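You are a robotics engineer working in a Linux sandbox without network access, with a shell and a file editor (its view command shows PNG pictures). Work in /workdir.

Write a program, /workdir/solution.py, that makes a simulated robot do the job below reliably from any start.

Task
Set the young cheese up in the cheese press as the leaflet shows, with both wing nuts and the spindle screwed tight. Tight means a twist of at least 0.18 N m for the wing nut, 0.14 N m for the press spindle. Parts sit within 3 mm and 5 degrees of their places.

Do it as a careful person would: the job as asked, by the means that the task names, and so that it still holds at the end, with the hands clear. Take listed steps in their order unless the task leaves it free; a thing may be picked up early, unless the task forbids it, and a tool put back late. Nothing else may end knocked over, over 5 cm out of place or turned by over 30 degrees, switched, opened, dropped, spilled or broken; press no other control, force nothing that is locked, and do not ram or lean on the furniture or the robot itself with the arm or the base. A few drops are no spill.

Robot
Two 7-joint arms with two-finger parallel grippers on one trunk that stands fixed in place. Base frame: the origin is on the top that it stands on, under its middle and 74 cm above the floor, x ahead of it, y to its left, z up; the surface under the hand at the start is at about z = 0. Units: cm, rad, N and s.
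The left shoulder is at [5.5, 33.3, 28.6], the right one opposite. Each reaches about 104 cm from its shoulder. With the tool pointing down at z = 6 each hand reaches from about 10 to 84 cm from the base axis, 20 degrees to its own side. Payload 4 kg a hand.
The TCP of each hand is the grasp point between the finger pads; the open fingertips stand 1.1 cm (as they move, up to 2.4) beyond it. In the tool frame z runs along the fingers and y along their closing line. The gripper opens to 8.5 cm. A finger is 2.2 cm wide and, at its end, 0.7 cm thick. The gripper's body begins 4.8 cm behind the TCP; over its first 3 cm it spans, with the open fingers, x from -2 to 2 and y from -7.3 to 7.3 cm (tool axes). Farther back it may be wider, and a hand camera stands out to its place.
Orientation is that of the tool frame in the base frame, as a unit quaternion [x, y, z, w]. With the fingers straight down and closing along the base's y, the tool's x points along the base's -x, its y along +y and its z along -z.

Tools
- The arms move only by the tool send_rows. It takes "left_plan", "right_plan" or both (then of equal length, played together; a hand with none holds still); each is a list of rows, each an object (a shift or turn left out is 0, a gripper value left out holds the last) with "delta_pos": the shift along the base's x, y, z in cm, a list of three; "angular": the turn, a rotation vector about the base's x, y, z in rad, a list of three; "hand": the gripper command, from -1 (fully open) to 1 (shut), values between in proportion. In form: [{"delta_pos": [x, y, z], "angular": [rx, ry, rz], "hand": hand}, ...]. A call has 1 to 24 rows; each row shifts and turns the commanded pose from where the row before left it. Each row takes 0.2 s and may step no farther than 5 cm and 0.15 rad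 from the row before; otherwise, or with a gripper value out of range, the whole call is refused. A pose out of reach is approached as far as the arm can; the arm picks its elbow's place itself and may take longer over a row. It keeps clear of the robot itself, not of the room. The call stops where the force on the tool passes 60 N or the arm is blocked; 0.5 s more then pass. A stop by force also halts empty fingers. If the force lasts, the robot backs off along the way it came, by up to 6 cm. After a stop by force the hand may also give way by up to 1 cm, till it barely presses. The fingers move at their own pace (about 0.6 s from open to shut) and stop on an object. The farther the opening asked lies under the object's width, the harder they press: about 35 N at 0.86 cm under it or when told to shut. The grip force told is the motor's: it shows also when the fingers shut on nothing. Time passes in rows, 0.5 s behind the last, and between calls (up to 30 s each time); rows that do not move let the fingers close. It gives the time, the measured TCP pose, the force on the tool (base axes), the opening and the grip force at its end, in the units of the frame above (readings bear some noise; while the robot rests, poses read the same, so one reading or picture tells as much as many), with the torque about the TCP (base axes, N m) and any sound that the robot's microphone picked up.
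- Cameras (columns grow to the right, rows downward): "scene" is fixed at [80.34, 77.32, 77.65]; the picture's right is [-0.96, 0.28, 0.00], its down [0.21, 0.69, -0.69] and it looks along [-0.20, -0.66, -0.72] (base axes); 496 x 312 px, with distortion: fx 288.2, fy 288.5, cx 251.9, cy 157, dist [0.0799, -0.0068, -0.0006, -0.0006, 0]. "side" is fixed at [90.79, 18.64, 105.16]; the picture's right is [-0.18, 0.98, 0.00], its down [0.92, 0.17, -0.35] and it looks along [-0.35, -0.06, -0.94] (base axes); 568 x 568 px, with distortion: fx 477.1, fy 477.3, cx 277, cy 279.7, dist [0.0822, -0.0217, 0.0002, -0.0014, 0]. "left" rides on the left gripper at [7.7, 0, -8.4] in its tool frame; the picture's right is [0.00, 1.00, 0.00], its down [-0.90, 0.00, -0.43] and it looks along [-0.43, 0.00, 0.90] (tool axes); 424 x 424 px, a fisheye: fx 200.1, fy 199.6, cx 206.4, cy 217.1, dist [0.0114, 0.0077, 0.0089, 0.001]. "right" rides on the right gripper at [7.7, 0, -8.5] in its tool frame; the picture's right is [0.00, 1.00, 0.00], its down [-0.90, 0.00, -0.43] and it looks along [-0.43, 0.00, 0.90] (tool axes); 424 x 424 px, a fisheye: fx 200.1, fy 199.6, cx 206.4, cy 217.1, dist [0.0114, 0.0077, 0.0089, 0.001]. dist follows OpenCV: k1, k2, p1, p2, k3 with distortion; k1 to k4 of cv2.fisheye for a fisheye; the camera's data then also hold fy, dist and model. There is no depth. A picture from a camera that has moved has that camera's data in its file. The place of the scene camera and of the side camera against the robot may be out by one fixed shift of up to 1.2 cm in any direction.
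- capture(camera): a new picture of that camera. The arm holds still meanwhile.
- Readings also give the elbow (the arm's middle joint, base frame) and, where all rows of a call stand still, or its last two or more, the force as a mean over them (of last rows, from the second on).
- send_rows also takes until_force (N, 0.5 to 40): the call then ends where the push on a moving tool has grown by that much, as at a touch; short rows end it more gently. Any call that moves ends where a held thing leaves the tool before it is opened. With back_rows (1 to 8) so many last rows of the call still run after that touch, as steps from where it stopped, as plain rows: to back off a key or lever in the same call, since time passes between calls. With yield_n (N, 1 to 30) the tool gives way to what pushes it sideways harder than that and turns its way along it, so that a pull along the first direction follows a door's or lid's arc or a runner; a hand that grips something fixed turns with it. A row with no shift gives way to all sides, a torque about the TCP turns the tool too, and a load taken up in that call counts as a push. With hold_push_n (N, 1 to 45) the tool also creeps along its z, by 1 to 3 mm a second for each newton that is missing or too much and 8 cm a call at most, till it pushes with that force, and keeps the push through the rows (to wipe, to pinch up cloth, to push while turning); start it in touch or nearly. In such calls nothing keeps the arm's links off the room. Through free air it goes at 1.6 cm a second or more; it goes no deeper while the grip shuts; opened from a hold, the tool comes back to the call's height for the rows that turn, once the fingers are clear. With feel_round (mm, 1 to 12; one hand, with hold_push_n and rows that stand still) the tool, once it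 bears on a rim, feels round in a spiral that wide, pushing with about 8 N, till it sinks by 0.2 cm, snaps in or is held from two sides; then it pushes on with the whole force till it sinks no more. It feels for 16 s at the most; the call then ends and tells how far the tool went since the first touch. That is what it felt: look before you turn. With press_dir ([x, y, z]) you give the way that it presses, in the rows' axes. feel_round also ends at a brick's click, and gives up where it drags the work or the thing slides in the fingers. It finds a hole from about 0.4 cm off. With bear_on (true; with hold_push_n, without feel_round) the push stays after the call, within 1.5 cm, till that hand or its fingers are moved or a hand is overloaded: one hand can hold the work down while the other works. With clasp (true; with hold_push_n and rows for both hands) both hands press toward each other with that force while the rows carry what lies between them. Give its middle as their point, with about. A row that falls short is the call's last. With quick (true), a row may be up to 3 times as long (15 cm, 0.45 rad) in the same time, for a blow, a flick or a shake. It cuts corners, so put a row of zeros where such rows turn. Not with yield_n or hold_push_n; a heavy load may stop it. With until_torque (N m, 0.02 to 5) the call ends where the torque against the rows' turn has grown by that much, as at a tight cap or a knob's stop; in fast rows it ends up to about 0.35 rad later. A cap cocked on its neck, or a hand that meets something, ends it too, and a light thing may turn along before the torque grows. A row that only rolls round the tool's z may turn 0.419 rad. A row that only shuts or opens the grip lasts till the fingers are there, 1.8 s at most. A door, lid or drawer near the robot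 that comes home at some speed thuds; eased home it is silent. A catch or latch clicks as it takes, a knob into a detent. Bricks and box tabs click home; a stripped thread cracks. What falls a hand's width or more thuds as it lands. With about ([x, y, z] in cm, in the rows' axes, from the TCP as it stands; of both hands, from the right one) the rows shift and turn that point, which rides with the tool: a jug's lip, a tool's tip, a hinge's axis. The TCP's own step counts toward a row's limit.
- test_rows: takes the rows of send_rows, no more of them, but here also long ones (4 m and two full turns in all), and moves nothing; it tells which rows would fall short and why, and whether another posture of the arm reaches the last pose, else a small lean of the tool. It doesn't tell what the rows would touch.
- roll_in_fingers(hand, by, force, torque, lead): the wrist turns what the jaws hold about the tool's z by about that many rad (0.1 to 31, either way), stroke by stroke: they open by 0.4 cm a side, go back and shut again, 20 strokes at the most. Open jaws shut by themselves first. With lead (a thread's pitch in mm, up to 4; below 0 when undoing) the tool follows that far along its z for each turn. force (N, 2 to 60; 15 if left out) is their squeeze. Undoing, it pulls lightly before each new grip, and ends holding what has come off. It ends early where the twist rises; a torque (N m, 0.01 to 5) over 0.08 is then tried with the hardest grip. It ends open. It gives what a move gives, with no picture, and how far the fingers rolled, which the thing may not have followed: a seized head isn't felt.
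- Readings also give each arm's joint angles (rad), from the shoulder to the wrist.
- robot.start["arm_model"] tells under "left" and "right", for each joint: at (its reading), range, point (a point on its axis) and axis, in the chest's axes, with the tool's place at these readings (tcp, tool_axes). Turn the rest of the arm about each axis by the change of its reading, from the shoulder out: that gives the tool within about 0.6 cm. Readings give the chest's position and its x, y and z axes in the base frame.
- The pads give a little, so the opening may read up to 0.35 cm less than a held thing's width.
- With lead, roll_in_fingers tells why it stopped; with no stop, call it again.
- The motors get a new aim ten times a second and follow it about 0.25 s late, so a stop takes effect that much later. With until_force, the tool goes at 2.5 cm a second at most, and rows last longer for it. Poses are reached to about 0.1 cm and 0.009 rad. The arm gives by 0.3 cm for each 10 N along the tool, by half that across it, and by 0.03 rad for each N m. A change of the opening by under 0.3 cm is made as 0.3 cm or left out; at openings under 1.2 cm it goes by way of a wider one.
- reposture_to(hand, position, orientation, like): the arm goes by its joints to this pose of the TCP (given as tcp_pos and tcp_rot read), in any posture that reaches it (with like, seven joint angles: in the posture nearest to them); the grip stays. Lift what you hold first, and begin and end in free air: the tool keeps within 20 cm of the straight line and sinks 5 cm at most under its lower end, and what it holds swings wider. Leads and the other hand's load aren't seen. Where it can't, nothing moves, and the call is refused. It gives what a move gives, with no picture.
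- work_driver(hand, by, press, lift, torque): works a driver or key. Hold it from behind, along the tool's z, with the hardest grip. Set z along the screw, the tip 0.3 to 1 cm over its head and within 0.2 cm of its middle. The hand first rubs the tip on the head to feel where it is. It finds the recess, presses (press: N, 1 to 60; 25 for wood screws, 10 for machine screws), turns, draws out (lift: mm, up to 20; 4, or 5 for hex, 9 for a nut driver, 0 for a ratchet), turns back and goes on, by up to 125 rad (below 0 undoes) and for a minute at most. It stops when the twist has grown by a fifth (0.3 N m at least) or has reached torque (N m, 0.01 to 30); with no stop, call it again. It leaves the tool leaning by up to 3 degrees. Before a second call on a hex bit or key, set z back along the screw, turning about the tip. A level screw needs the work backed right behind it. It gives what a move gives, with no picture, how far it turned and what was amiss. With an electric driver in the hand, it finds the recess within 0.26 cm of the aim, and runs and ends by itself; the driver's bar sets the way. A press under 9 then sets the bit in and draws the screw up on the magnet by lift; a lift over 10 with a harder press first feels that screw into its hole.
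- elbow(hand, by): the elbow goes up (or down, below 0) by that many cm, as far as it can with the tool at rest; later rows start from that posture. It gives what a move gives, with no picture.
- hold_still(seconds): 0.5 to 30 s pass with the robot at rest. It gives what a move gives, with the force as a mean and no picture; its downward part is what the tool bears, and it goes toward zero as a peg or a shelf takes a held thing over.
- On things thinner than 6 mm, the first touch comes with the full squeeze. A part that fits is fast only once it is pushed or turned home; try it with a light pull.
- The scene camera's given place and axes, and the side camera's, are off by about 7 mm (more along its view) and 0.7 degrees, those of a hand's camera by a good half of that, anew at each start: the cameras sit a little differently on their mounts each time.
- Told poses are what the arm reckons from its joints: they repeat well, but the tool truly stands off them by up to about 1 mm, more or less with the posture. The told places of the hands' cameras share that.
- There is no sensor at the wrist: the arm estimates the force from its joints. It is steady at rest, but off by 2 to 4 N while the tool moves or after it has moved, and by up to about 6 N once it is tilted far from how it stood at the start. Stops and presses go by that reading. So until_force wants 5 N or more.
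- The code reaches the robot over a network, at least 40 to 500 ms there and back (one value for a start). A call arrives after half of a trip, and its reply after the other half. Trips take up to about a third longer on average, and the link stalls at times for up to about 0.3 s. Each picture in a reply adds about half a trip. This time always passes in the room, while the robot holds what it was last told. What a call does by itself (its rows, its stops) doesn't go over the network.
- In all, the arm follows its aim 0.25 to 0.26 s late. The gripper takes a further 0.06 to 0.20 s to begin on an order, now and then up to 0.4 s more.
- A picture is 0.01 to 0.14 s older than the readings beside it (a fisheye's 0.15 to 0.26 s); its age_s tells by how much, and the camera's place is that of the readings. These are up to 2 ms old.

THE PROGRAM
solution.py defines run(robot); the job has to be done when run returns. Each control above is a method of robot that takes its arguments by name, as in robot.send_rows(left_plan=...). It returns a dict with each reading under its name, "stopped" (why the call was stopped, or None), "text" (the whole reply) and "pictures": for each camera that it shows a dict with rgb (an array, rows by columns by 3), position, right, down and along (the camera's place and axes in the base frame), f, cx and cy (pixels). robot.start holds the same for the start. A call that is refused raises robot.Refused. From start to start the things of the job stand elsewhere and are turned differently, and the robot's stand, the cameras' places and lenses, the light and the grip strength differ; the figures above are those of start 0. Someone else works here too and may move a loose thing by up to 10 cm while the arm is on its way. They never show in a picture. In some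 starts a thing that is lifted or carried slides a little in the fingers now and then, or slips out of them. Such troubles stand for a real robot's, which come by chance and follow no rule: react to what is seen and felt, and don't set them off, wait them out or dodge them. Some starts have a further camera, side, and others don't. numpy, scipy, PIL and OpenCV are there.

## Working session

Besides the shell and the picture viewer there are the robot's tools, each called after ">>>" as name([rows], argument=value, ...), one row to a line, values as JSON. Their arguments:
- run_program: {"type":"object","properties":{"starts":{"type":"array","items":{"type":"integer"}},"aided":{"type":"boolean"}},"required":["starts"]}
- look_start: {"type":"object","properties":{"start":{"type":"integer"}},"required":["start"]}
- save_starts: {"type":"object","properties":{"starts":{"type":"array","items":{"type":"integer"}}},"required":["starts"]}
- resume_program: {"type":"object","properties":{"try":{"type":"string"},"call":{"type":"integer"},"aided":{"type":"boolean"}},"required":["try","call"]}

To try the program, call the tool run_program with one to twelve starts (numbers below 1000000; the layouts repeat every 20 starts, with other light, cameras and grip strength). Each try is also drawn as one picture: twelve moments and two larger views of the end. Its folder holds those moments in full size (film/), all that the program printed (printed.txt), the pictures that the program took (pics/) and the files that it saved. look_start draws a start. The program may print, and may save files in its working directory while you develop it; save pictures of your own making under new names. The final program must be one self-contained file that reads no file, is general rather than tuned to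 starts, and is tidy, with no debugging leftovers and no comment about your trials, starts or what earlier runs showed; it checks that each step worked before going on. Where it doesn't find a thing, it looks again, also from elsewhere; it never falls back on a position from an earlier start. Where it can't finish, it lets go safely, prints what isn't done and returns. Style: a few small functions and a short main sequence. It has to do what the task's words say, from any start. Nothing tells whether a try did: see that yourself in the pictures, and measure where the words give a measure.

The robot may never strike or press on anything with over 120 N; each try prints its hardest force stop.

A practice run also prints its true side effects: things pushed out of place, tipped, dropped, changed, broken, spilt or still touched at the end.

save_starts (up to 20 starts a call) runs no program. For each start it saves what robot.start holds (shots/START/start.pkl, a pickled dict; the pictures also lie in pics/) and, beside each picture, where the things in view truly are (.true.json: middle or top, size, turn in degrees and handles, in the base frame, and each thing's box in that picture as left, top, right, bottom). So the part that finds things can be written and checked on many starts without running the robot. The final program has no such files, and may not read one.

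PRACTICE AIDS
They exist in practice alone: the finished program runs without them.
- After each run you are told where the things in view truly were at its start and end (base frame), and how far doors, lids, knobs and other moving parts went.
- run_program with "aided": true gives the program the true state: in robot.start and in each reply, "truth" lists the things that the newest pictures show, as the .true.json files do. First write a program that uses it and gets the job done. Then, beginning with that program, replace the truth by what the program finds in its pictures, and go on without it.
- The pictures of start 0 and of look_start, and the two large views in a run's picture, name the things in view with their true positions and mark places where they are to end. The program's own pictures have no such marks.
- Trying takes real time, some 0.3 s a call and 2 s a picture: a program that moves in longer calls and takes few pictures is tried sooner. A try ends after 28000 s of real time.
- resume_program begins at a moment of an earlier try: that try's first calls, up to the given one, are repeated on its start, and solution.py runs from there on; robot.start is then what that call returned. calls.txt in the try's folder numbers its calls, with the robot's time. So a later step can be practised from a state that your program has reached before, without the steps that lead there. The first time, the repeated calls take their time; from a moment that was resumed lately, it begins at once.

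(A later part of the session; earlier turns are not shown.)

```bash
cd /workdir && cat src/3_vision.py src/4_hand.py
```

```text
# ---------------------------------------------------------------- vision

class View:
    """A picture from a hand camera, with the (solid, pose) pairs that block parts of it."""

    def __init__(self, hand, picture, blockers=()):
        self.hand, self.blockers, self.rgb = hand, list(blockers), picture['rgb']
        self.told = aimed(picture['position'], np.array(picture['along']), np.array(picture['right']))
        self.focal, self.centre = np.array([picture['f'], picture['fy']]), np.array([picture['cx'], picture['cy']])
        self.lens = [*picture['dist'][::-1], 1]
        self.image = cv2.GaussianBlur(np.log(self.rgb.astype(np.float32) + 60), (0, 0), 0.6)
        gx, gy = (cv2.Scharr(self.image, -1, *order, scale=1 / 32) for order in ((1, 0), (0, 1)))
        squares = ((gx + 1j * gy) ** 2).sum(2)
        self.edges = (squares / (abs(squares) + 0.02 ** 2)).astype(np.complex64)

    @property
    def camera(self):
        return self.told @ self.hand.mount

    def project(self, points):
        p = apply(inv(self.camera), points)
        angle = np.arctan2(norm(p[..., :2], axis=-1), p[..., 2])
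        return unit(p[..., :2]) * (angle * np.polyval(self.lens, angle ** 2))[..., None] * self.focal + self.centre

    def shows(self, points, blockers=()):
        shown = norm((self.project(points) - self.centre) / self.focal, axis=1) < 0.98
        for solid, at in [*self.blockers, *blockers]:
            local = apply(inv(at), np.vstack([points[shown], self.camera[:3, 3]]))
            shown[shown] = ~solid.hides(local[:-1], local[-1])
        return shown

    def outline(self, shape, at, blockers=()):
        """For the visible edge points of a shape: their places, their pixels, the normals of the
        outline in the picture, the pixels gained per cm along each base axis, and their lengths."""
        eye = self.camera[:3, 3]
        i = shape.outline(apply(inv(at), eye))
        i = i[self.shows(apply(at, shape.points[i]), blockers)]
        points = apply(at, shape.points[i])
        across = np.cross(unit(points - eye), shape.tangents[i] @ at[:3, :3].T)
        pixels = self.project(points)
        rate = (self.project(points + 0.01 * unit(across)) - pixels) / 0.01
        gains = unit(across) * norm(rate, axis=1, keepdims=True)
        return points, pixels, unit(rate), gains, shape.lengths[i] * norm(across, axis=1)

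    def seek(self, pixels, normals, reach):
        """How far along each normal the likeliest edge lies, and how clear it is (0 to 1)."""
        steps = np.arange(-2 * reach - 1, 2 * reach + 1.1, 0.5)
        profiles = sample(self.image, pixels[:, None] + steps[:, None] * normals[:, None], cv2.INTER_CUBIC)
        slope = norm(profiles[:, 2:] - profiles[:, :-2], axis=2)
        before, here, after, steps = slope[:, :-2], slope[:, 1:-1], slope[:, 2:], steps[2:-2]
        merit = ((here > before) & (here >= after)) * np.minimum(here, 0.3) * np.exp(-0.5 * (steps / reach) ** 2)
        best = np.arange(len(pixels)), merit.argmax(1)
        a, b, c = before[best], here[best], after[best]
        offsets = steps[best[1]] + np.clip(0.25 * (a - c) / (a - 2 * b + c - 1e-9), -0.5, 0.5)
        return offsets, np.minimum(b / 0.12, 1) * (merit[best] > 0)


def sample(image, pixels, mode=cv2.INTER_LINEAR):
    return cv2.remap(image, pixels.astype(np.float32), None, mode)


def doubled(normals):
    """Directions as complex numbers that agree with View.edges where an edge lies across them."""
    return (normals[:, 0] - 1j * normals[:, 1]) ** 2


def misfits(view, shape, at, reach, axes=np.eye(3), blockers=()):
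    """A row for each visible edge point: the pixels it moves as the shape shifts along and turns about
    the axes, the same as the camera does, how far off the edge in the picture lies, and how clear it is."""
    points, pixels, normals, gains, _ = view.outline(shape, at, blockers)
    if not len(points):
        return np.zeros((1, 14))
    eye, camera = view.camera[:3, 3], view.camera[:3, :3]
    return np.column_stack([gains @ axes, np.cross(points - apply(at, shape.middle), gains) @ axes,
                            -gains @ camera, np.cross(gains, points - eye) @ camera,
                            *view.seek(pixels, normals, reach)])


def best_step(rows, slack, moved, reach):
    """The step that removes the misfits, heedless of outliers, and held back by what slack is left."""
    n, slack = len(slack), np.array(slack) + 1e-6
    rates, offsets, clear, step = rows[:, :n], rows[:, 12], rows[:, 13], np.zeros(n)
    for _ in range(5):
        weighted = rates.T * clear / (1 + (2 * (offsets - rates @ step) / reach) ** 2)
        step = np.linalg.solve(weighted @ rates + np.diag(slack ** -2), weighted @ offsets - moved / slack ** 2)
    return step


def nudged(shape, at, step, axes=np.eye(3)):
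    return pose(axes @ step[:3]) @ turned(at, apply(at, shape.middle), axes @ step[3:6])


def refine(shape, at, views, slack, axes=np.eye(3), blockers=(), reaches=(4, 3, 2, 1.5, 1, 1)):
    """The pose near at that lays the outline on the views' edges; slack tells how far it may
    shift along the axes and turn about them."""
    moved = np.zeros(6)
    for reach in reaches:
        step = best_step(np.vstack([misfits(v, shape, at, reach, axes, blockers) for v in views]), slack, moved, reach)
        at, moved = nudged(shape, at, step, axes), moved + step
    return at


def agreement(shape, at, views, blockers=(), least=0.25):
    """How well the outline agrees with the views' edges (1 at best), and the weight of that evidence.
    It counts against a pose if less than the least share of the outline shows."""
    total, length = 0, 1e-6
    for view in views:
        _, pixels, normals, _, lengths = view.outline(shape, at, blockers)
        columns, rows = pixels.round().astype(int).clip(0, len(view.edges) - 1).T
        total += lengths @ (view.edges[rows, columns] * doubled(normals)).real
        length += max(lengths.sum(), least * shape.lengths[shape.outline(apply(inv(at), view.camera[:3, 3]))].sum())
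    return total / length, total - 0.35 * length


def shift_scorer(view, spot, shifts, cell):
    """A function that scores a shape's outline in the view for each of the shifts from a pose near spot."""
    zoom = min(1, norm(spot - view.camera[:3, 3]) / view.focal[0] / cell)
    jumps = ((view.project(spot + shifts) - view.project(spot)) * zoom).round().astype(int).clip(-40, 40)
    margin = abs(jumps).max()
    small = cv2.resize(view.edges.view(np.float32).reshape(*view.edges.shape, 2), None, None, zoom, zoom, cv2.INTER_AREA)
    small = cv2.GaussianBlur(small, (0, 0), 0.7)
    windows = sliding_window_view(np.pad(small.view(np.complex64)[..., 0], margin), (2 * margin + 1,) * 2)

    def scores(shape, at, blockers):
        _, pixels, normals, _, lengths = view.outline(shape, at, blockers)
        columns, rows = ((pixels + 0.5) * zoom).astype(int).clip(0, len(small) - 1).T
        sums = np.tensordot((lengths * doubled(normals)).astype(np.complex64), windows[rows, columns], 1).real
        return sums[jumps[:, 1] + margin, jumps[:, 0] + margin], lengths.sum()
    return scores


def search(shape, families, views, shifts, cell, slack, axes=np.eye(3), blockers=(), least=0.25):
    """Tries each pose of each family at all shifts, refines the family's best ones, and
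    returns the pose with most evidence and its agreement."""
    spot = apply(families[0][0], shape.middle)
    scorers, found = [shift_scorer(view, spot, shifts, cell) for view in views], []
    for family in families:
        tries = []
        for at in family:
            sums, length = map(sum, zip(*(scores(shape, at, blockers) for scores in scorers)))
            tries.append((sums.max() / np.sqrt(length + 1), pose(shifts[sums.argmax()]) @ at))
        for _, at in sorted(tries, key=lambda t: -t[0])[:2]:
            at = refine(shape, at, views, slack, axes, blockers, (3, 2, 1.5, 1))
            found.append((*agreement(shape, at, views, blockers, least), at))
    fit, _, at = max(found, key=lambda f: f[1])
    return at, fit


def lying_poses(thing, rest, spot, cell):
    """The poses in which a thing may lie on spot in one of its ways, at all headings."""
    lying = pose(spin=np.radians(rest[0]) * X) @ pose(spin=np.radians(rest[1]) * Z)
    period = 2 * np.pi if any(rest) else thing.period
    count = max(1, round(period * thing.shape.radius / cell / 3))
    for yaw in np.arange(count) * period / count:
        at = pose(spin=yaw * Z) @ lying
        lowest = apply(at, thing.shape.corners)[:, 2].min() * any(rest)
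        yield pose(spot - [*apply(at, thing.shape.middle)[:2], lowest]) @ at


def locate(thing, spot, views, blockers=()):
    """The pose of a thing that rests near spot, or up to 2 cm above it, and its agreement."""
    loose, cell = isinstance(thing, Part), max(0.2, thing.shape.radius / 35)
    steps = np.arange(-20, 21) * cell
    shifts = box(steps, steps, np.arange(0, 2.1, 0.4) if loose else [0])
    families = [list(lying_poses(thing, rest, spot, cell)) for rest in thing.rests]
    slack = (1, 1, .5, .2, .2, .2) if loose else (2, 2, 0, 0, 0, .2)
    return search(thing.shape, families, views, shifts, cell, slack, blockers=blockers, least=0.5)


def table_map(view, height, blockers=()):
    """The view's colours (as in Thing.colour) and edge strength on the grid; NaN where it doesn't show."""
    points = GRID + height * Z
    pixels = view.project(points)
    red, green, blue = np.log(sample(view.rgb, pixels) + 10.0).transpose(2, 0, 1)
    values = np.dstack([red - green, green - blue, green, sample(abs(view.edges), pixels)])
    values[~view.shows(points.reshape(-1, 3), blockers).reshape(red.shape)] = np.nan
    return values - [*view.hand.tint, 0]


def table_tint(views):
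    """The table's colour in these views: it is the greenest of the large surfaces."""
    middle = (abs(GRID[..., :2] - [50, 0]) < [18, 55]).all(2)
    colours = np.vstack([table_map(view, 0)[middle, :3] for view in views])
    low, high = np.nanpercentile(colours[:, 0], (15, 35))
    return np.median(colours[(low <= colours[:, 0]) & (colours[:, 0] <= high)], axis=0)


def likeness(maps, colour, spread):
    return mean_seen(np.exp(-0.5 * (((maps[..., :3] - colour) / spread) ** 2).sum(-1)))


def mean_seen(maps):
    return np.nansum(maps, 0) / (np.isfinite(maps).sum(0) + 0.3)


def table_top(maps):
    """The mask of the grid's cells that lie on the table."""
    bare = (gaussian_filter(likeness(maps, 0, (.04, .05, .4)), 4) > 0.35).astype(np.uint8)
    return cv2.fillConvexPoly(bare, cv2.convexHull(cv2.findNonZero(bare)), 1) > 0


def spots(thing, maps, allowed):
    """The places where a patch of the thing's colour stands out, the likeliest first."""
    size = thing.patch / GRID_STEP
    alike, busy = likeness(maps, thing.colour, thing.spread) * allowed, mean_seen(maps[..., 3])
    patches = (gaussian_filter(alike, size) - gaussian_filter(alike, 2.5 * size)) * gaussian_filter(busy, size)
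    peaks = (patches == maximum_filter(patches, round(4 * size))) & allowed
    return GRID[peaks][np.argsort(-patches[peaks])]


GRID_STEP = 0.35
GRID = np.stack(np.meshgrid(np.arange(5, 85, GRID_STEP), np.arange(-70, 70, GRID_STEP), [0]), -1)[:, :, 0]
TABLE = np.zeros(GRID.shape[:2], bool)  # the cells that have been seen to lie on the table


# ---------------------------------------------------------------- the hands

PLAY = 1.4  # by how much the fingers open wider than what they are to take
SNAGS = []  # points of other things that have turned out to be in the fingers' way


def obstacles(but):
    return np.vstack([GRID[0, 0], *SNAGS] + [apply(thing.at, thing.shape.cloud) for thing in others(but)])


def let_fall(part):
    """Takes a lost part to have come down on what is below it."""
    points = obstacles(part)
    part.at[2, 3] -= part.underside - points[norm((points - part.middle)[:, :2], axis=1) < 3.2, 2].max(initial=0)


def headroom(start, end, but):
    """The height above which the way from start to end is clear."""
    points, way = obstacles(but), (end - start)[:2]
    offsets = points[:, :2] - start[:2]
    along = np.clip(offsets @ way / (way @ way + 1e-6), 0, 1)
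    return points[norm(offsets - along[:, None] * way, axis=1) < 11, 2].max(initial=8.5) + 1.5


def clearance(tool, opening, points):
    """The least gap between the gripper and the points, or the boards, as it comes in to a pose."""
    boxes = gripper_boxes(opening)
    near = apply(inv(tool), points[norm(points - tool[:3, 3], axis=1) < 35])
    local = np.vstack([near + back * Z for back in (0, 4, 8)] + [99 * Z])[:, None]
    gaps = np.maximum(boxes[:, 0] - local, local - boxes[:, 1]).clip(0)
    return min(norm(gaps, axis=2).min(), min(apply(tool, box(*b.T))[:, 2].min() for b in boxes[4:]) - 1)


class Hand:
    """An arm with its gripper and camera, and the part that it holds."""

    def __init__(self, robot, side):
        self.robot, self.side, self.outward = robot, side, 1 if side == 'left' else -1
        self.mount, self.tint = np.eye(4), np.zeros(3)  # the camera's error of place, and its colour cast
        self.part, self.hold = None, None  # hold is the part's pose in the tool frame
        self.shoulder, self.berth = np.array([6, 33.3 * self.outward, 28.6]), downward([46, 40 * self.outward, 30], 0)
        self.note(robot.start)

    def note(self, reply):
        place, turn, self.width, torque, joints = (reply[f'{self.side}_{key}'] for key in
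                                                   ('tcp_pos', 'tcp_rot', 'grip_width', 'wrist_torque', 'joint angles'))
        self.tool = pose(place, Rotation.from_quat(turn).as_rotvec())
        self.twist, self.elbow_out = torque[2], abs(joints[2]) > 1.05
        if self.part:
            self.part.at = self.tool @ self.hold

    def send(self, rows, **options):
        """Plays the rows, and tells whether what the options ask for ended them."""
        for first in range(0, len(rows), 24):
            try:
                reply = self.robot.send_rows(**{self.side + '_plan': rows[first:first + 24]}, **options)
            except self.robot.Refused as refusal:
                raise Setback(refusal) from None
            self.note(reply)
            stopped = reply['stopped']
            if stopped and self.part and 'left the tool' in stopped:
                lost, self.part = self.part, None
                let_fall(lost)
                raise Setback(f'the {lost.name} slipped out of the fingers')
            if stopped and not options:
                raise Setback(stopped)
            if stopped:
                return True
        return False

    def ahead(self, place):
        """The yaw at which the wrist is in the middle of its range."""
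        return heading(place - self.shoulder)

    def split(self, tool):
        """A tool pose as seven numbers: its place, its lean, and its yaw counted from ahead."""
        lean = swing(-Z, tool[:3, 2])
        return np.r_[tool[:3, 3], lean, wrap(heading((pose(spin=-lean) @ tool)[:, 0]) - self.ahead(tool[:3, 3]))]

    def move(self, target, step=4.5, **options):
        """Goes straight to a pose, easing in and out, with rows no longer than step."""
        start = self.split(self.tool)
        way = self.split(target) - start
        count = int(1.5 * max(norm(way[:3]) / step, (norm(way[3:6]) + abs(way[6]) + norm(way[:2]) / 30) / 0.145)) + 1
        s = np.linspace(0, 1, count + 1)
        poses = [pose(q[:3], q[3:6]) @ downward(0 * Z, q[6] + self.ahead(q[:3]))
                 for q in start + np.outer(s * s * (3 - 2 * s), way)]
        touched = self.send([row(b[:3, 3] - a[:3, 3], spin_of(b @ inv(a))) for a, b in zip(poses, poses[1:])] + [{}], **options)
        if not touched and norm((self.tool - target)[:3, 3]) > 1:
            raise Setback(f'the {self.side} arm fell short of {target[:3, 3].round()}')
        return touched

    def settle(self, target):
        """Comes down to a pose, anew if need be, till it is as true above it as the arm can make it."""
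        self.move(target, 1)
        for _ in range(3):
            if norm((self.tool - target)[:2, 3]) > 0.035:
                self.move(pose(0.6 * Z) @ target, 1)
                self.move(target, 1)
        dev('settle', self.tool[:3, 3] - target[:3, 3], spin_of(self.tool @ inv(target)) * 57)  #dev

    def hang(self, tool):
        """How far the gripper or its load reaches below the TCP at this pose."""
        corners = [box(*b.T) for b in gripper_boxes(self.width)]
        load = [apply(self.hold, self.part.shape.corners)] if self.part else []
        return -(np.vstack(corners + load) @ tool[2, :3]).min()

    def reaches(self, tool):
        return 26.5 < norm(apply(tool, -31 * Z) - self.shoulder) < 71

    def above(self, tool, other=None):
        """The pose, lifted clear of all that stands near it or on the way to the other, and leaned into reach."""
        other = tool if other is None else other
        level = headroom(other[:3, 3], tool[:3, 3], self.part) + max(self.hang(other), self.hang(tool))
        tool = pose(max(level - tool[2, 3], 0) * Z) @ tool
        lean = swing(tool[:3, 2], tool[:3, 3] - self.shoulder)
        leaned = [turned(tool, tool[:3, 3], share * lean) for share in sorted(np.arange(-30, 30) / 50, key=abs)]
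        return next(filter(self.reaches, leaned), tool)

    def travel(self, target):
        """Goes up, across and down to a pose."""
        for waypoint in self.above(self.tool, target), self.above(target, self.tool), target:
            if not np.allclose(waypoint, self.tool, atol=0.15):
                self.move(waypoint)

    def untwist(self):
        """Goes to its berth with the elbow up and the wrist in the middle of its range."""
        self.send([row((30 - self.tool[2, 3]) / 12 * Z)] * 12)
        for ahead in 0, 6, -4:
            with suppress(self.robot.Refused):
                return self.note(self.robot.reposture_to(
                    hand=self.side, position=list(self.berth[:3, 3] + ahead * X), orientation=[1, 0, 0, 0],
                    like=[0, .25, 0, 1.6, 0, 1.29, 0]))
        raise Failure(f'the {self.side} arm cannot take its working posture')

    def fingers(self, opening):
        self.send(finger_rows(opening))

    def close_on(self, part, width, doubt=0.55):
        asked = max(width - part.squeeze, 0)
        self.fingers(asked)
        dev('closed', part.name, self.width)  #dev
        if self.width < asked + 0.08 or abs(self.width - width) > doubt:
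            raise Setback(f'the fingers read {self.width} cm on the {part.name}')
        self.part, self.hold = part, inv(self.tool) @ part.at

    def let_go(self):
        """Opens the fingers a little and draws them back."""
        self.part = None
        self.fingers(self.width + 1)
        self.move(self.tool @ pose(-6 * Z), 1.5)

    def look(self):
        self.note(self.robot.hold_still(seconds=0.5))
        picture = self.robot.capture(camera=self.side)['pictures'][self.side]
        return View(self, picture, [(Solid([box(*b.T) for b in gripper_boxes(self.width)[:-1]]), self.tool)])

    def look_down(self, place, turn, back=0):
        """A view from above a place, with the camera turned from ahead and the hand drawn back from it."""
        self.travel(self.above(downward(place, self.ahead(place) + turn) @ pose(-back * X)))
        return self.look()


def row(shift=(0, 0, 0), spin=(0, 0, 0)):
    return {'delta_pos': [float(v) for v in shift], 'angular': [float(v) for v in spin]}


def finger_rows(opening):
    return [{'hand': float(np.clip(1 - opening / 4.25, -1, 1))}, {}]
```

```bash
cd /workdir && cat src/5_finding.py
```

```text
# ---------------------------------------------------------------- finding things

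def others(but):
    return [thing for thing in THINGS if thing.at is not None and thing is not but]


def blockers(but, place):
    """The things that may hide one that is at this place."""
    return [(t.shape, t.at) for t in others(but) if norm((t.middle - place)[:2]) < t.shape.radius + but.shape.radius + 3]


def table_maps(views, height):
    return np.array([table_map(view, height, [(LEAFLET.shape, LEAFLET.at)] * (LEAFLET.at is not None)) for view in views])


def free_cells(but):
    """The grid's cells on the table where no other thing is known to be."""
    taken = np.zeros(GRID.shape[:2], np.uint8)
    for thing in others(but):
        if thing is not PRESS:
            cells = (apply(thing.at, thing.shape.corners) - GRID[0, 0])[:, :2] / GRID_STEP
            cv2.fillConvexPoly(taken, cv2.convexHull(cells.astype(np.int32)), 1)
    return TABLE & (maximum_filter(taken, 7) == 0)


def places_for(thing, views):
    """Where to look for a thing: first at its last place, then where its colour shows."""
    if thing.at is not None:
        yield np.r_[thing.middle[:2], max(thing.underside - 0.8, 0)]
    yield from spots(thing, table_maps(views, thing.level), free_cells(thing))[:8]


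def sight(thing, views, ruled_out=()):
    """The first sure pose of a thing, else the best fair one that isn't ruled out, else None; and its agreement."""
    best = None, 0.7 * thing.sure
    for spot in places_for(thing, views):
        showing = [view for view in views if view.shows(spot[None] + 2 * Z)[0]]
        if not showing:
            continue
        nearest = sorted(showing, key=lambda view: norm(view.camera[:3, 3] - spot))[:4]
        at, fit = locate(thing, spot, nearest, blockers(thing, spot))
        dev('  guess', thing.name, at[:3, 3], round(tilt(at)), round(fit, 2))  #dev
        if fit >= thing.sure:
            return at, fit
        if fit > best[1] and all(norm(apply(at, thing.shape.middle) - place) > 3 for place in ruled_out):
            best = at, fit
    return best


def recheck(thing, views, slack):
    """A thing's pose and agreement, supposing that it has hardly moved."""
    hiding = blockers(thing, thing.middle)
    at = refine(thing.shape, thing.at, views, slack, blockers=hiding)
    fit = agreement(thing.shape, at, views, hiding)[0]
    dev('  recheck', thing.name, at[:3, 3] - thing.at[:3, 3], round(tilt(at), 1), round(fit, 2))  #dev
    return at, fit


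def follow_press(views, height=8):
    """Brings the pose of the press, and of all that is fitted in it, up to date; it is truest at the given height."""
    at, fit = recheck(PRESS, views, (.5, .5, 0, .004, .004, .05))
    at = turned(at, apply(at, height * Z), swing(at[:3, 2], Z))
    if fit < PRESS.sure:
        at, fit = sight(PRESS, views)
    if fit < PRESS.sure:
        raise Setback('the press is not where it was')
    if at[:3, 0] @ PRESS.at[:3, 0] < 0:
        at = at @ pose(spin=np.pi * Z)
    for part in PARTS:
        if part.fitted:
            part.at = at @ inv(PRESS.at) @ part.at
    PRESS.at = at


def survey(hands, attempt):
    """Views of the whole table, from other places at each attempt."""
    views = []
    for hand, other in hands, hands[::-1]:
        other.travel(other.berth)
        hand.fingers(8.5)
        x, wide = ((50, 0), (60, 6), (43, -6))[attempt % 3]
        own = [hand.look_down(np.array([x, (y + wide) * hand.outward, 26]), turn)
               for y, turn in ((42, -1), (42, 1), (18, 1), (18, -1))]
        hand.tint = hand.tint + table_tint(own)
        hand.travel(hand.berth)
        views += own
    TABLE[table_top(table_maps(views, 2)) & (GRID[..., 0] > 20)] = True
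    return views


def calibrate(hand):
    """Finds how the camera sits on the hand, from views of the press and of the hand's own pads."""
    shots = []
    for turn, height, back in (1.4, 26, 0), (0, 28, 5), (-1.4, 26, 0), (-.7, 19, 2), (.7, 19, 2):
        view = hand.look_down(PRESS.at[:3, 3] + height * Z, turn, back)
        shots.append((view, copy(view), hand.tool))
        shots[-1][1].blockers = []
    hand.travel(hand.berth)
    at, moved, hand.mount = PRESS.at, np.zeros(12), np.eye(4)
    for stage, reach in enumerate((5, 4, 3, 2, 3, 2, 1.5, 1, 1)):
        rows = [misfits(view, PRESS.shape, at, reach) for view, _, _ in shots]
        if stage > 3:
            rows += [misfits(bare, OPEN_PADS, tool, reach) * np.repeat([0, 1], [6, 8]) for _, bare, tool in shots]
        step = best_step(np.vstack(rows), [1, 1, 0, 0, 0, .1] + [.5] * 3 + [.01] * 3, moved, reach)
        at, moved, hand.mount = nudged(PRESS.shape, at, step), moved + step, hand.mount @ pose(step[6:9], step[9:])
    views = [view for view, _, _ in shots]
    dev('mount', hand.side, hand.mount[:3, 3], spin_of(hand.mount) * 57, at[:3, 3], round(agreement(PRESS.shape, at, views)[0], 2))  #dev
    if agreement(PRESS.shape, at, views)[0] < 0.6:
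        raise Setback(f'the views of the {hand.side} camera do not agree on the press')
    PRESS.at = at
    return views[:3]


def find_leaflet(views):
    """The pose of the leaflet behind the press, or None: first the line of its foot, then its place along that."""
    def evidence(at):
        return agreement(LEAFLET.shape, at, views)[1]

    starts = product(np.arange(10, PRESS.at[0, 3] - 12, 2), np.arange(-.3, .31, .1))
    feet = [refine(LEAFLET.shape, pose([x, PRESS.at[1, 3], 0], yaw * Z), views[::2], (2, 0, 0, 0, 0, .1), reaches=(5, 3, 2, 1))
            for x, yaw in starts]
    at = max((at @ pose(y * Y) for at in sorted(feet, key=evidence)[-2:] for y in np.arange(-20, 20, 0.4)), key=evidence)
    at = refine(LEAFLET.shape, at, views, (1, 1, 0, 0, 0, .1))
    dev('leaflet', at[:3, 3], heading(at[:, 0]) * 57, *agreement(LEAFLET.shape, at, views))  #dev
    return at if agreement(LEAFLET.shape, at, views)[0] >= LEAFLET.sure else None


def take_stock(views, ruled_out=()):
    """Finds the rough poses of all parts that are still loose."""
    loose = [thing for thing in THINGS if isinstance(thing, Part) and not thing.fitted]
    for part in loose:
        part.at = None
    for part in loose:
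        part.at = sight(part, views, ruled_out)[0]


def get_bearings(hands):
    """Finds the press, the cameras' true places, the leaflet and the parts."""
    for attempt in range(4):
        try:
            views = survey(hands, attempt)
            PRESS.at = sight(PRESS, views)[0]
            if PRESS.at is None:
                raise Setback('the press is not to be seen')
            views += calibrate(hands[0]) + calibrate(hands[1])
            LEAFLET.at = find_leaflet(views)
            if LEAFLET.at is None and attempt == 0:
                raise Setback('the leaflet is not to be seen')
            return take_stock(views)
        except Setback as setback:
            print('Looking again:', setback)
    raise Failure('the press was not found')


def note_holder(part, views):
    """Counts the spindle's holder among the snags, if it stands near the part."""
    found = [locate(HOLDER, part.middle * [1, 1, 0] + shift, views, [(part.shape, part.at)]) for shift in box((-3, 3), (-3, 3), [0])]
    at, fit = max(found, key=lambda f: f[1])
    if fit >= HOLDER.sure:
        dev('holder', at[:3, 3] - part.middle, fit)  #dev
        SNAGS.append(apply(at, HOLDER.shape.cloud))


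def hand_for(hands, place):
    """The hand that is to work at a place; the other one makes room."""
    side = place[1] - PRESS.at[1, 3]
    hand, other = sorted(hands, key=lambda h: -h.outward * side if abs(side) > 9 else norm(h.tool[:3, 3] - place))
    other.travel(other.berth)
    if hand.elbow_out:
        hand.travel(hand.berth)
        with suppress(Failure):
            hand.untwist()
    return hand


def seat_of(part, height=None):
    """The pose of a part's place in the press; if a height is given, with its underside there."""
    seat = PRESS.at @ pose([part.seat[0], 0, part.seat[1] if height is None else height])
    if part.guide is not PRESS:
        seat[:2, 3] = part.guide.middle[:2]
    return seat


def sight_in_press(part, views):
    """The pose and agreement of a part, supposing that it is in its place or on its thread."""
    seat, steps = seat_of(part), np.arange(-2, 3) / 10
    family = [seat @ pose(spin=yaw * Z) for yaw in np.arange(0, part.period + 0.01, 0.12)]
    shifts = box(steps, steps, np.arange(0, TURNS * part.lead + 0.1, 0.1))
    at, fit = search(part.shape, [family], views, shifts, 0.1, (.3, .3, .3, .1, .1, .3), blockers=blockers(part, seat[:3, 3]))
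    dev('  in press', part.name, (at - seat)[:3, 3], round(tilt(at), 1), round(fit, 2))  #dev
    return at, fit


def find(hands, part):
    """Looks at a part from close by till its pose is sure; returns the hand and its views."""
    ruled_out, surveys = [], 0
    for _ in range(8):
        if part.at is None and surveys == 3:
            break
        if part.at is None:
            surveys += 1
            views = survey(hands, surveys)
            follow_press(views)
            take_stock(views, ruled_out)
            continue
        place = part.middle
        hand = hand_for(hands, place)
        hand.fingers(8.5)
        turns = (-2, 0, 2) if hand.split(hand.tool)[6] < 0 else (2, 0, -2)
        views = [hand.look_down(place + 7 * Z, turn) for turn in turns]
        if norm((place - PRESS.at[:3, 3])[:2]) < 8:
            follow_press(views)
            at, fit = sight_in_press(part, views)
            if fit >= part.sure:
                part.at = at
                return hand, views
        ruled_out.append(place)
        part.at, fit = sight(part, views, ruled_out)
        if fit >= part.sure and norm((part.middle - place)[:2]) < 3:
            return hand, views
    raise Failure(f'the {part.name} was not found')
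```

```bash
cd /workdir && cat src/6_handling.py src/7_job.py
```

```text
# ---------------------------------------------------------------- handling the parts

# A grip is a tool pose and the width of the part between the fingers.

def axial_grips(part, pitches=(0,)):
    """The grips that hold a part along its axis, or pitched off it about the fingers' ends."""
    tips, width = part.grip
    rolls = np.arange(0, 2 * np.pi - 0.01, part.period or np.pi / 12)
    for roll, pitch in product(rolls, pitches):
        ends = part.at @ downward((tips + 0.6) * Z, roll) @ pose(spin=pitch * Y)
        yield ends @ pose((0.6 - reach_of_tips(width)) * Z), width


def side_grips(part):
    """The grips that hold a fallen part from above, and leave its top free for the other hand."""
    (heights, width), axis = part.pinch, part.at[:3, 2]
    if part in NUTS:
        closings = [part.at[:3, 0]]
    elif tilt(part.at) < 160:
        closings = [unit(np.cross(Z, axis))]
    else:
        closings = [part.at[:3, :2] @ [np.cos(a), np.sin(a)] for a in np.arange(0, np.pi, np.pi / 8)]
    for height, y in product(heights, closings + [-y for y in closings]):
        place, z = apply(part.at, height * Z), unit(-Z + y * y[2] + axis * max(axis[2], 0))
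        depth = min(1, place[2] - part.underside - 0.15)
        yield aimed(place + z * (depth - reach_of_tips(width)), z, np.cross(y, z)), width


def rough_grips(part):
    """Grips that hold a part anyhow, from above."""
    cloud = apply(part.at, part.shape.cloud)
    place = np.r_[part.middle[:2], max(part.underside + 0.9, cloud[:, 2].max() - 3.5)]
    yaws = heading(part.at[:, 0]) + np.arange(0, 2 * np.pi, np.pi / 8)
    for yaw, pitch, share in product(yaws, (0, -.3, .3, -.6, .6), (0, -.45, .45)):
        ends = downward(place, yaw) @ pose(share * part.shape.radius * X, pitch * Y)
        x, y, z = apply(inv(ends), cloud).T
        y = y[(abs(x) < 1.1) & (z < 0.6)]
        if len(y) > 5 and np.ptp(y) < 6.5:
            yield ends @ pose([0, (y.min() + y.max()) / 2, 0.6 - reach_of_tips(np.ptp(y))]), np.ptp(y)


def roomiest(hand, part, grips, axis=Z, yaw=0, play=PLAY):
    """Of these grips, one that has room and is in reach; the nearer to the axis and the yaw the better."""
    points, ranked = obstacles(part), []
    for tool, width in grips:
        turn = hand.split(tool)[6]
        if abs(turn) < 2.5 and hand.reaches(tool) and hand.reaches(tool @ pose(-5 * Z)):
            room, askew = clearance(tool, width + play, points), norm(swing(-axis, tool[:3, 2]))
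            if room > 0.15 and (hand.part or clearance(tool, width, points) > 0):
                merit = min(room, 1.5) - 0.15 * abs(turn - yaw) - abs(tool[2, 1]) - 5 * askew - 0.5 * width
                ranked.append((merit, (tool, width)))
    if not ranked:
        raise Setback(f'there is no room for the gripper at the {part.name}')
    dev('roomiest', part.name, len(ranked), *[(round(clearance(t, w + play, points), 2), round(w, 1), hand.split(t)) for _, (t, w) in [max(ranked, key=lambda r: r[0])]][0])  #dev
    return max(ranked, key=lambda r: r[0])[1]


def make_sure(part, view):
    fit = agreement(part.shape, part.at, [view], blockers(part, part.middle))[0]
    dev('  last view', round(fit, 2))  #dev
    if fit < 0.55 * part.sure:
        raise Setback(f'the {part.name} has moved')


def approach(hand, part, views, grip):
    """Brings the open fingers round a part, making sure on the way that it is still there."""
    tool, width = grip
    tool_on_part = inv(part.at) @ tool
    hand.fingers(width + PLAY)
    hand.travel(hand.above(tool @ pose(-5 * Z)))
    for back in 5, 0:
        if hand.move(part.at @ tool_on_part @ pose(-back * Z), 1, until_force=9):
            tips = box((-.6, .6), (-hand.width / 2 - .4, hand.width / 2 + .4), [reach_of_tips(hand.width)])
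            SNAGS.append(apply(hand.tool, tips))
            raise Setback(f'the hand met something on its way to the {part.name}')
        views = views + [hand.look()]
        part.at = recheck(part, views, (.2, .2, .2, .05, .05, .05))[0]
        make_sure(part, views[-1])


def take(hand, part, views, grip, way, doubt):
    """Grips a part and draws it out along the way, unless something holds it back."""
    approach(hand, part, views, grip)
    hand.close_on(part, grip[1], doubt)
    if hand.move(pose(way) @ hand.tool, 1, until_force=15):
        hand.part = None
        raise Setback(f'something holds the {part.name} back')


def check_hold(hand, views):
    """Sees how the part sits in the fingers now."""
    part, axes = hand.part, hand.tool[:3, :3]
    at = refine(part.shape, part.at, views, (.01, .05, .1, .02, .02, .05), axes)
    fit = agreement(part.shape, at, views)[0]
    pitches = [nudged(part.shape, part.at, np.r_[0, 0, 0, 0, pitch, 0], axes) for pitch in np.arange(-.6, .61, .1)]
    sideways = 0.1 if part in NUTS and len(views) == 1 else 0.8  # one view hardly tells how far off a small part is
    shifts = box(np.arange(-sideways, sideways + .01, .1), [0], np.arange(-.8, 2, .1)) @ axes.T
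    slid, slid_fit = search(part.shape, [pitches], views, shifts, 0.1, (sideways / 4, .05, .2, .02, .1, .05), axes)
    for name, a, f in ('  held', at, fit), ('  slid', slid, slid_fit):  #dev
        dev(name, (apply(a, part.shape.middle) - part.middle) @ axes, spin_of(a @ inv(part.at)) @ axes * 57, round(f, 2))  #dev
    if slid_fit > fit + 0.12:
        at, fit = slid, slid_fit
    if fit < 0.5 * part.sure:
        raise Setback(f'the {part.name} is not to be seen in the fingers')
    part.at, hand.hold = at, inv(hand.tool) @ at


def hand_over(giver, taker):
    """Passes a part that is held from the side to the other hand, which takes it along its axis."""
    part, axis = giver.part, giver.hold[:3, 2]
    lean = np.arctan2(abs(axis[0]), -axis[2]) / 2
    z, x = np.array([[0, -np.sin(lean), -np.cos(lean)], [0, -np.cos(lean), np.sin(lean)]]) * [1, giver.outward, 1]
    giver.travel(giver.above(aimed([52, 25 * giver.outward, 17 + 7 * lean], z, np.copysign(1, axis[0]) * x)))
    views, holder = [giver.look()], (Solid([box(*b.T) for b in gripper_boxes(giver.width)]), giver.tool)
    tool_on_part = inv(part.at) @ max((tool for tool, _ in axial_grips(part)), key=lambda tool: tool[0, 0])
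    taker.fingers(8.5)
    taker.travel(part.at @ tool_on_part @ pose(-10 * Z))
    for back in 7, 5, 0:
        if taker.move(part.at @ tool_on_part @ pose(-back * Z), 1, until_force=12):
            raise Setback(f'the hands met at the {part.name}')
        views.append(taker.look())
        views[-1].blockers.append(holder)
        if back == 7:
            check_hold(giver, views)
            taker.fingers(part.grip[1] + PLAY)
        part.at = recheck(part, views, (.3, .3, .3, .1, .1, .1))[0]
        giver.hold = inv(giver.tool) @ part.at
    make_sure(part, views[-1])
    taker.close_on(part, part.grip[1])
    giver.let_go()
    giver.move(giver.berth)
    part.at = taker.tool @ taker.hold


def fetch(hands, hand, part, views):
    """Picks a part up; returns the hand that then holds it along its axis."""
    if part in (MOULD, CHEESE, DISC) and tilt(part.at) > 90:
        part.at = turned(part.at, part.middle, np.pi * part.at[:3, 0])
    note_holder(part, views)
    fallen = tilt(part.at) > 58
    grips = side_grips(part) if fallen else axial_grips(part, (0, -.17, .17, -.35, .35))
    try:
        grip = roomiest(hand, part, grips, part.at[:3, 2])
    except Setback:
        grip = roomiest(hand, part, rough_grips(part))
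        take(hand, part, views, grip, -6 * grip[0][:3, 2], doubt=1.2)
        raise Setback(f'the {part.name} needs more room round it') from None
    take(hand, part, views, grip, 3 * Z, doubt=0.55)
    if fallen:
        other = hands[hand is hands[0]]
        hand_over(hand, other)
        return other
    return hand


def take_aim(hand, part):
    """Sees where the press, the guide and the held part are."""
    view = hand.look()
    check_hold(hand, [view])
    follow_press([view], part.entry)
    if part.guide is not PRESS:
        part.guide.at = recheck(part.guide, [view], (.1, .1, 0, 0, 0, .005))[0]


def depth_for(hand, part):
    """The height in the press at which the held part is to be let go."""
    tips = min(apply(inv(hand.hold), box(*finger.T))[:, 2].min() for finger in gripper_boxes(hand.width)[:2])
    return max(part.seat[1] + TURNS * part.lead, part.tips_above - tips)


def lower(hand, part, goal):
    """Lowers the held part from over its place, feeling for the way in if it meets a rim; tells whether it is in."""
    depth = depth_for(hand, part)
    hand.settle(goal(part.entry + 0.25))
    touched = hand.move(goal(depth - 0.3 * bool(part.lead)), 0.25, until_force=6)
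    dev('lowered', part.name, touched, part.at[2, 3] - depth)  #dev
    if part.at[2, 3] > depth + 0.22 and part is not CHEESE:
        before = hand.tool[:3, 3].copy()  #dev
        hand.send([{}] * 2, hold_push_n=8, feel_round=4)
        dev('felt', hand.tool[:3, 3] - before, part.at[2, 3] - depth)  #dev
    return part.at[2, 3] < depth + 0.22


def insert(hand, part):
    """Sets the held part into its place in the press, or starts it on its thread, and lets go."""
    seat = seat_of(part, depth_for(hand, part))
    yaws = np.arange(0, 2 * np.pi, np.pi if part is CROSSBAR else np.pi / 12)
    grips = [(seat @ pose(spin=yaw * Z) @ inv(hand.hold), hand.width) for yaw in yaws]
    yawed = inv(seat) @ roomiest(hand, part, grips, yaw=1.5 if part.lead else 0, play=1)[0] @ hand.hold

    def goal(height):
        return seat_of(part, height) @ yawed @ inv(hand.hold)

    hand.travel(hand.above(goal(part.entry + 3)))
    for _ in range(3):
        take_aim(hand, part)
        hand.move(goal(part.entry + 2), 2)
        take_aim(hand, part)
        if lower(hand, part, goal):
            if part.lead:
                hand.send([row(spin=-np.pi / 16 * Z)] * 16, hold_push_n=4, until_torque=0.4,
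                          about=[*(part.at - hand.tool)[:2, 3], 0])
            hand.let_go()
            part.at[2, 3] = part.seat[1] + TURNS * part.lead
            return
        hand.move(pose((part.entry + 3 - part.at[2, 3]) * Z) @ hand.tool, 1)
    raise Setback(f'the {part.name} would not go in')


def wind_on(hand, slack):
    """Turns on in small steps; tells whether the twist grows to well over what counts as tight."""
    for step in range(25):
        dev('    twist', round(hand.twist - slack, 2), end='')  #dev
        if hand.twist - slack > 0.55:
            return True
        if step > 4 and hand.twist - slack < 0.1:
            break
        hand.send([row(spin=-0.03 * Z)], until_torque=1)
    return False


def tighten(hand, part, views):
    """Screws a part that is on its thread down, stroke by stroke, till it is tight."""
    (stroke, opening), width = part.stroke, 2 * part.shape.corners[:, 0].max()
    part.at, part.tight = turned(part.at, part.middle, swing(part.at[:3, 2], Z)), False
    grips = [(pose(0.4 * Z) @ tool, width) for tool, _ in axial_grips(part)]
    approach(hand, part, views, roomiest(hand, part, grips, yaw=stroke / 2))
    place, over = hand.tool[:3, 3].copy(), hand.tool[2, 3] - part.at[2, 3]
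    for n in range(round(3 * np.pi * TURNS / stroke)):
        slack, turn = hand.twist, hand.split(hand.tool)[6] + stroke / 2
        sink = np.clip(place[2] - over - part.seat[1], 0, part.lead * max(turn, 0) / (2 * np.pi))
        rows = [row(place - hand.tool[:3, 3]), *finger_rows(opening)] + [row(-sink / 20 * Z, -max(turn, 0) / 20 * Z)] * 20
        stopped = hand.send(rows, until_torque=0.3)
        place[2] -= sink
        dev('  stroke', n, hand.tool[:3, 3] - place, slack, hand.twist, hand.width, stopped)  #dev
        part.tight = stopped and wind_on(hand, slack)
        if part.tight:
            break
        back = (stroke / 2 - hand.split(hand.tool)[6] + 0.3) // part.period * part.period
        hand.send(finger_rows(width + PLAY) + [row(spin=back / 12 * Z)] * 12)
    part.at[2, 3] = place[2] - over
    hand.let_go()


# ---------------------------------------------------------------- the job

def in_place(part, play):
    """Whether a part is in its place in the press, or no more than play above it."""
    off = apply(inv(seat_of(part)), part.middle) - part.shape.middle
    dev('in place?', part.name, off, round(tilt(part.at), 1))  #dev
    return norm(off[:2]) < 0.7 and -0.45 < off[2] < 0.35 + play and tilt(part.at) < 10 + 10 * play


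def free_spot(hand):
    """A spot of the table on the hand's side that is well clear of everything."""
    cells = GRID[minimum_filter(TABLE, 50)]
    room = KDTree(obstacles(hand.part)[:, :2]).query(cells[:, :2])[0]
    return cells[np.argmax(np.minimum(room, 11) - 0.15 * norm(cells - [52, 30 * hand.outward, 0], axis=1))]


def recover(hand):
    """Sets down what the hand holds, on a free spot of the table, and draws the hand back."""
    with suppress(Setback):
        if hand.part:
            hand.travel(hand.above(pose((free_spot(hand) - hand.part.middle) * [1, 1, 0]) @ hand.tool))
    with suppress(Setback):
        if hand.part:
            hand.move(pose(-hand.part.underside * Z) @ hand.tool, 0.5, until_force=5)
    with suppress(Setback):
        hand.let_go()


def install(hands, part):
    """Looks at a part and does what it still needs, till it is seen to be in its place."""
    for attempt in range(12):
        if attempt % 4 == 0:
            SNAGS.clear()
        try:
            hand, views = find(hands, part)
            if in_place(part, 0) and (part.tight or not part.lead):
                part.fitted = True
                return
            if part.lead and in_place(part, TURNS * part.lead):
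                tighten(hand, part, views)
            else:
                insert(fetch(hands, hand, part, views), part)
        except Setback as setback:
            print(f'Trying the {part.name} again: {setback}')
            for hand in sorted(hands, key=lambda hand: hand.part is not None):
                recover(hand)
    raise Failure(f'the {part.name} could not be fitted')


def run(robot):
    hands = [Hand(robot, 'left'), Hand(robot, 'right')]
    try:
        for hand in hands:
            hand.untwist()
        get_bearings(hands)
        for part in PARTS:
            install(hands, part)
        print('The cheese is set up in the press.')
    except Failure as failure:
        print(f'Gave up: {failure}. Not done:', ', '.join(part.name for part in PARTS if not part.fitted))
    for hand in hands:
        with suppress(Setback):
            hand.travel(hand.berth)
```

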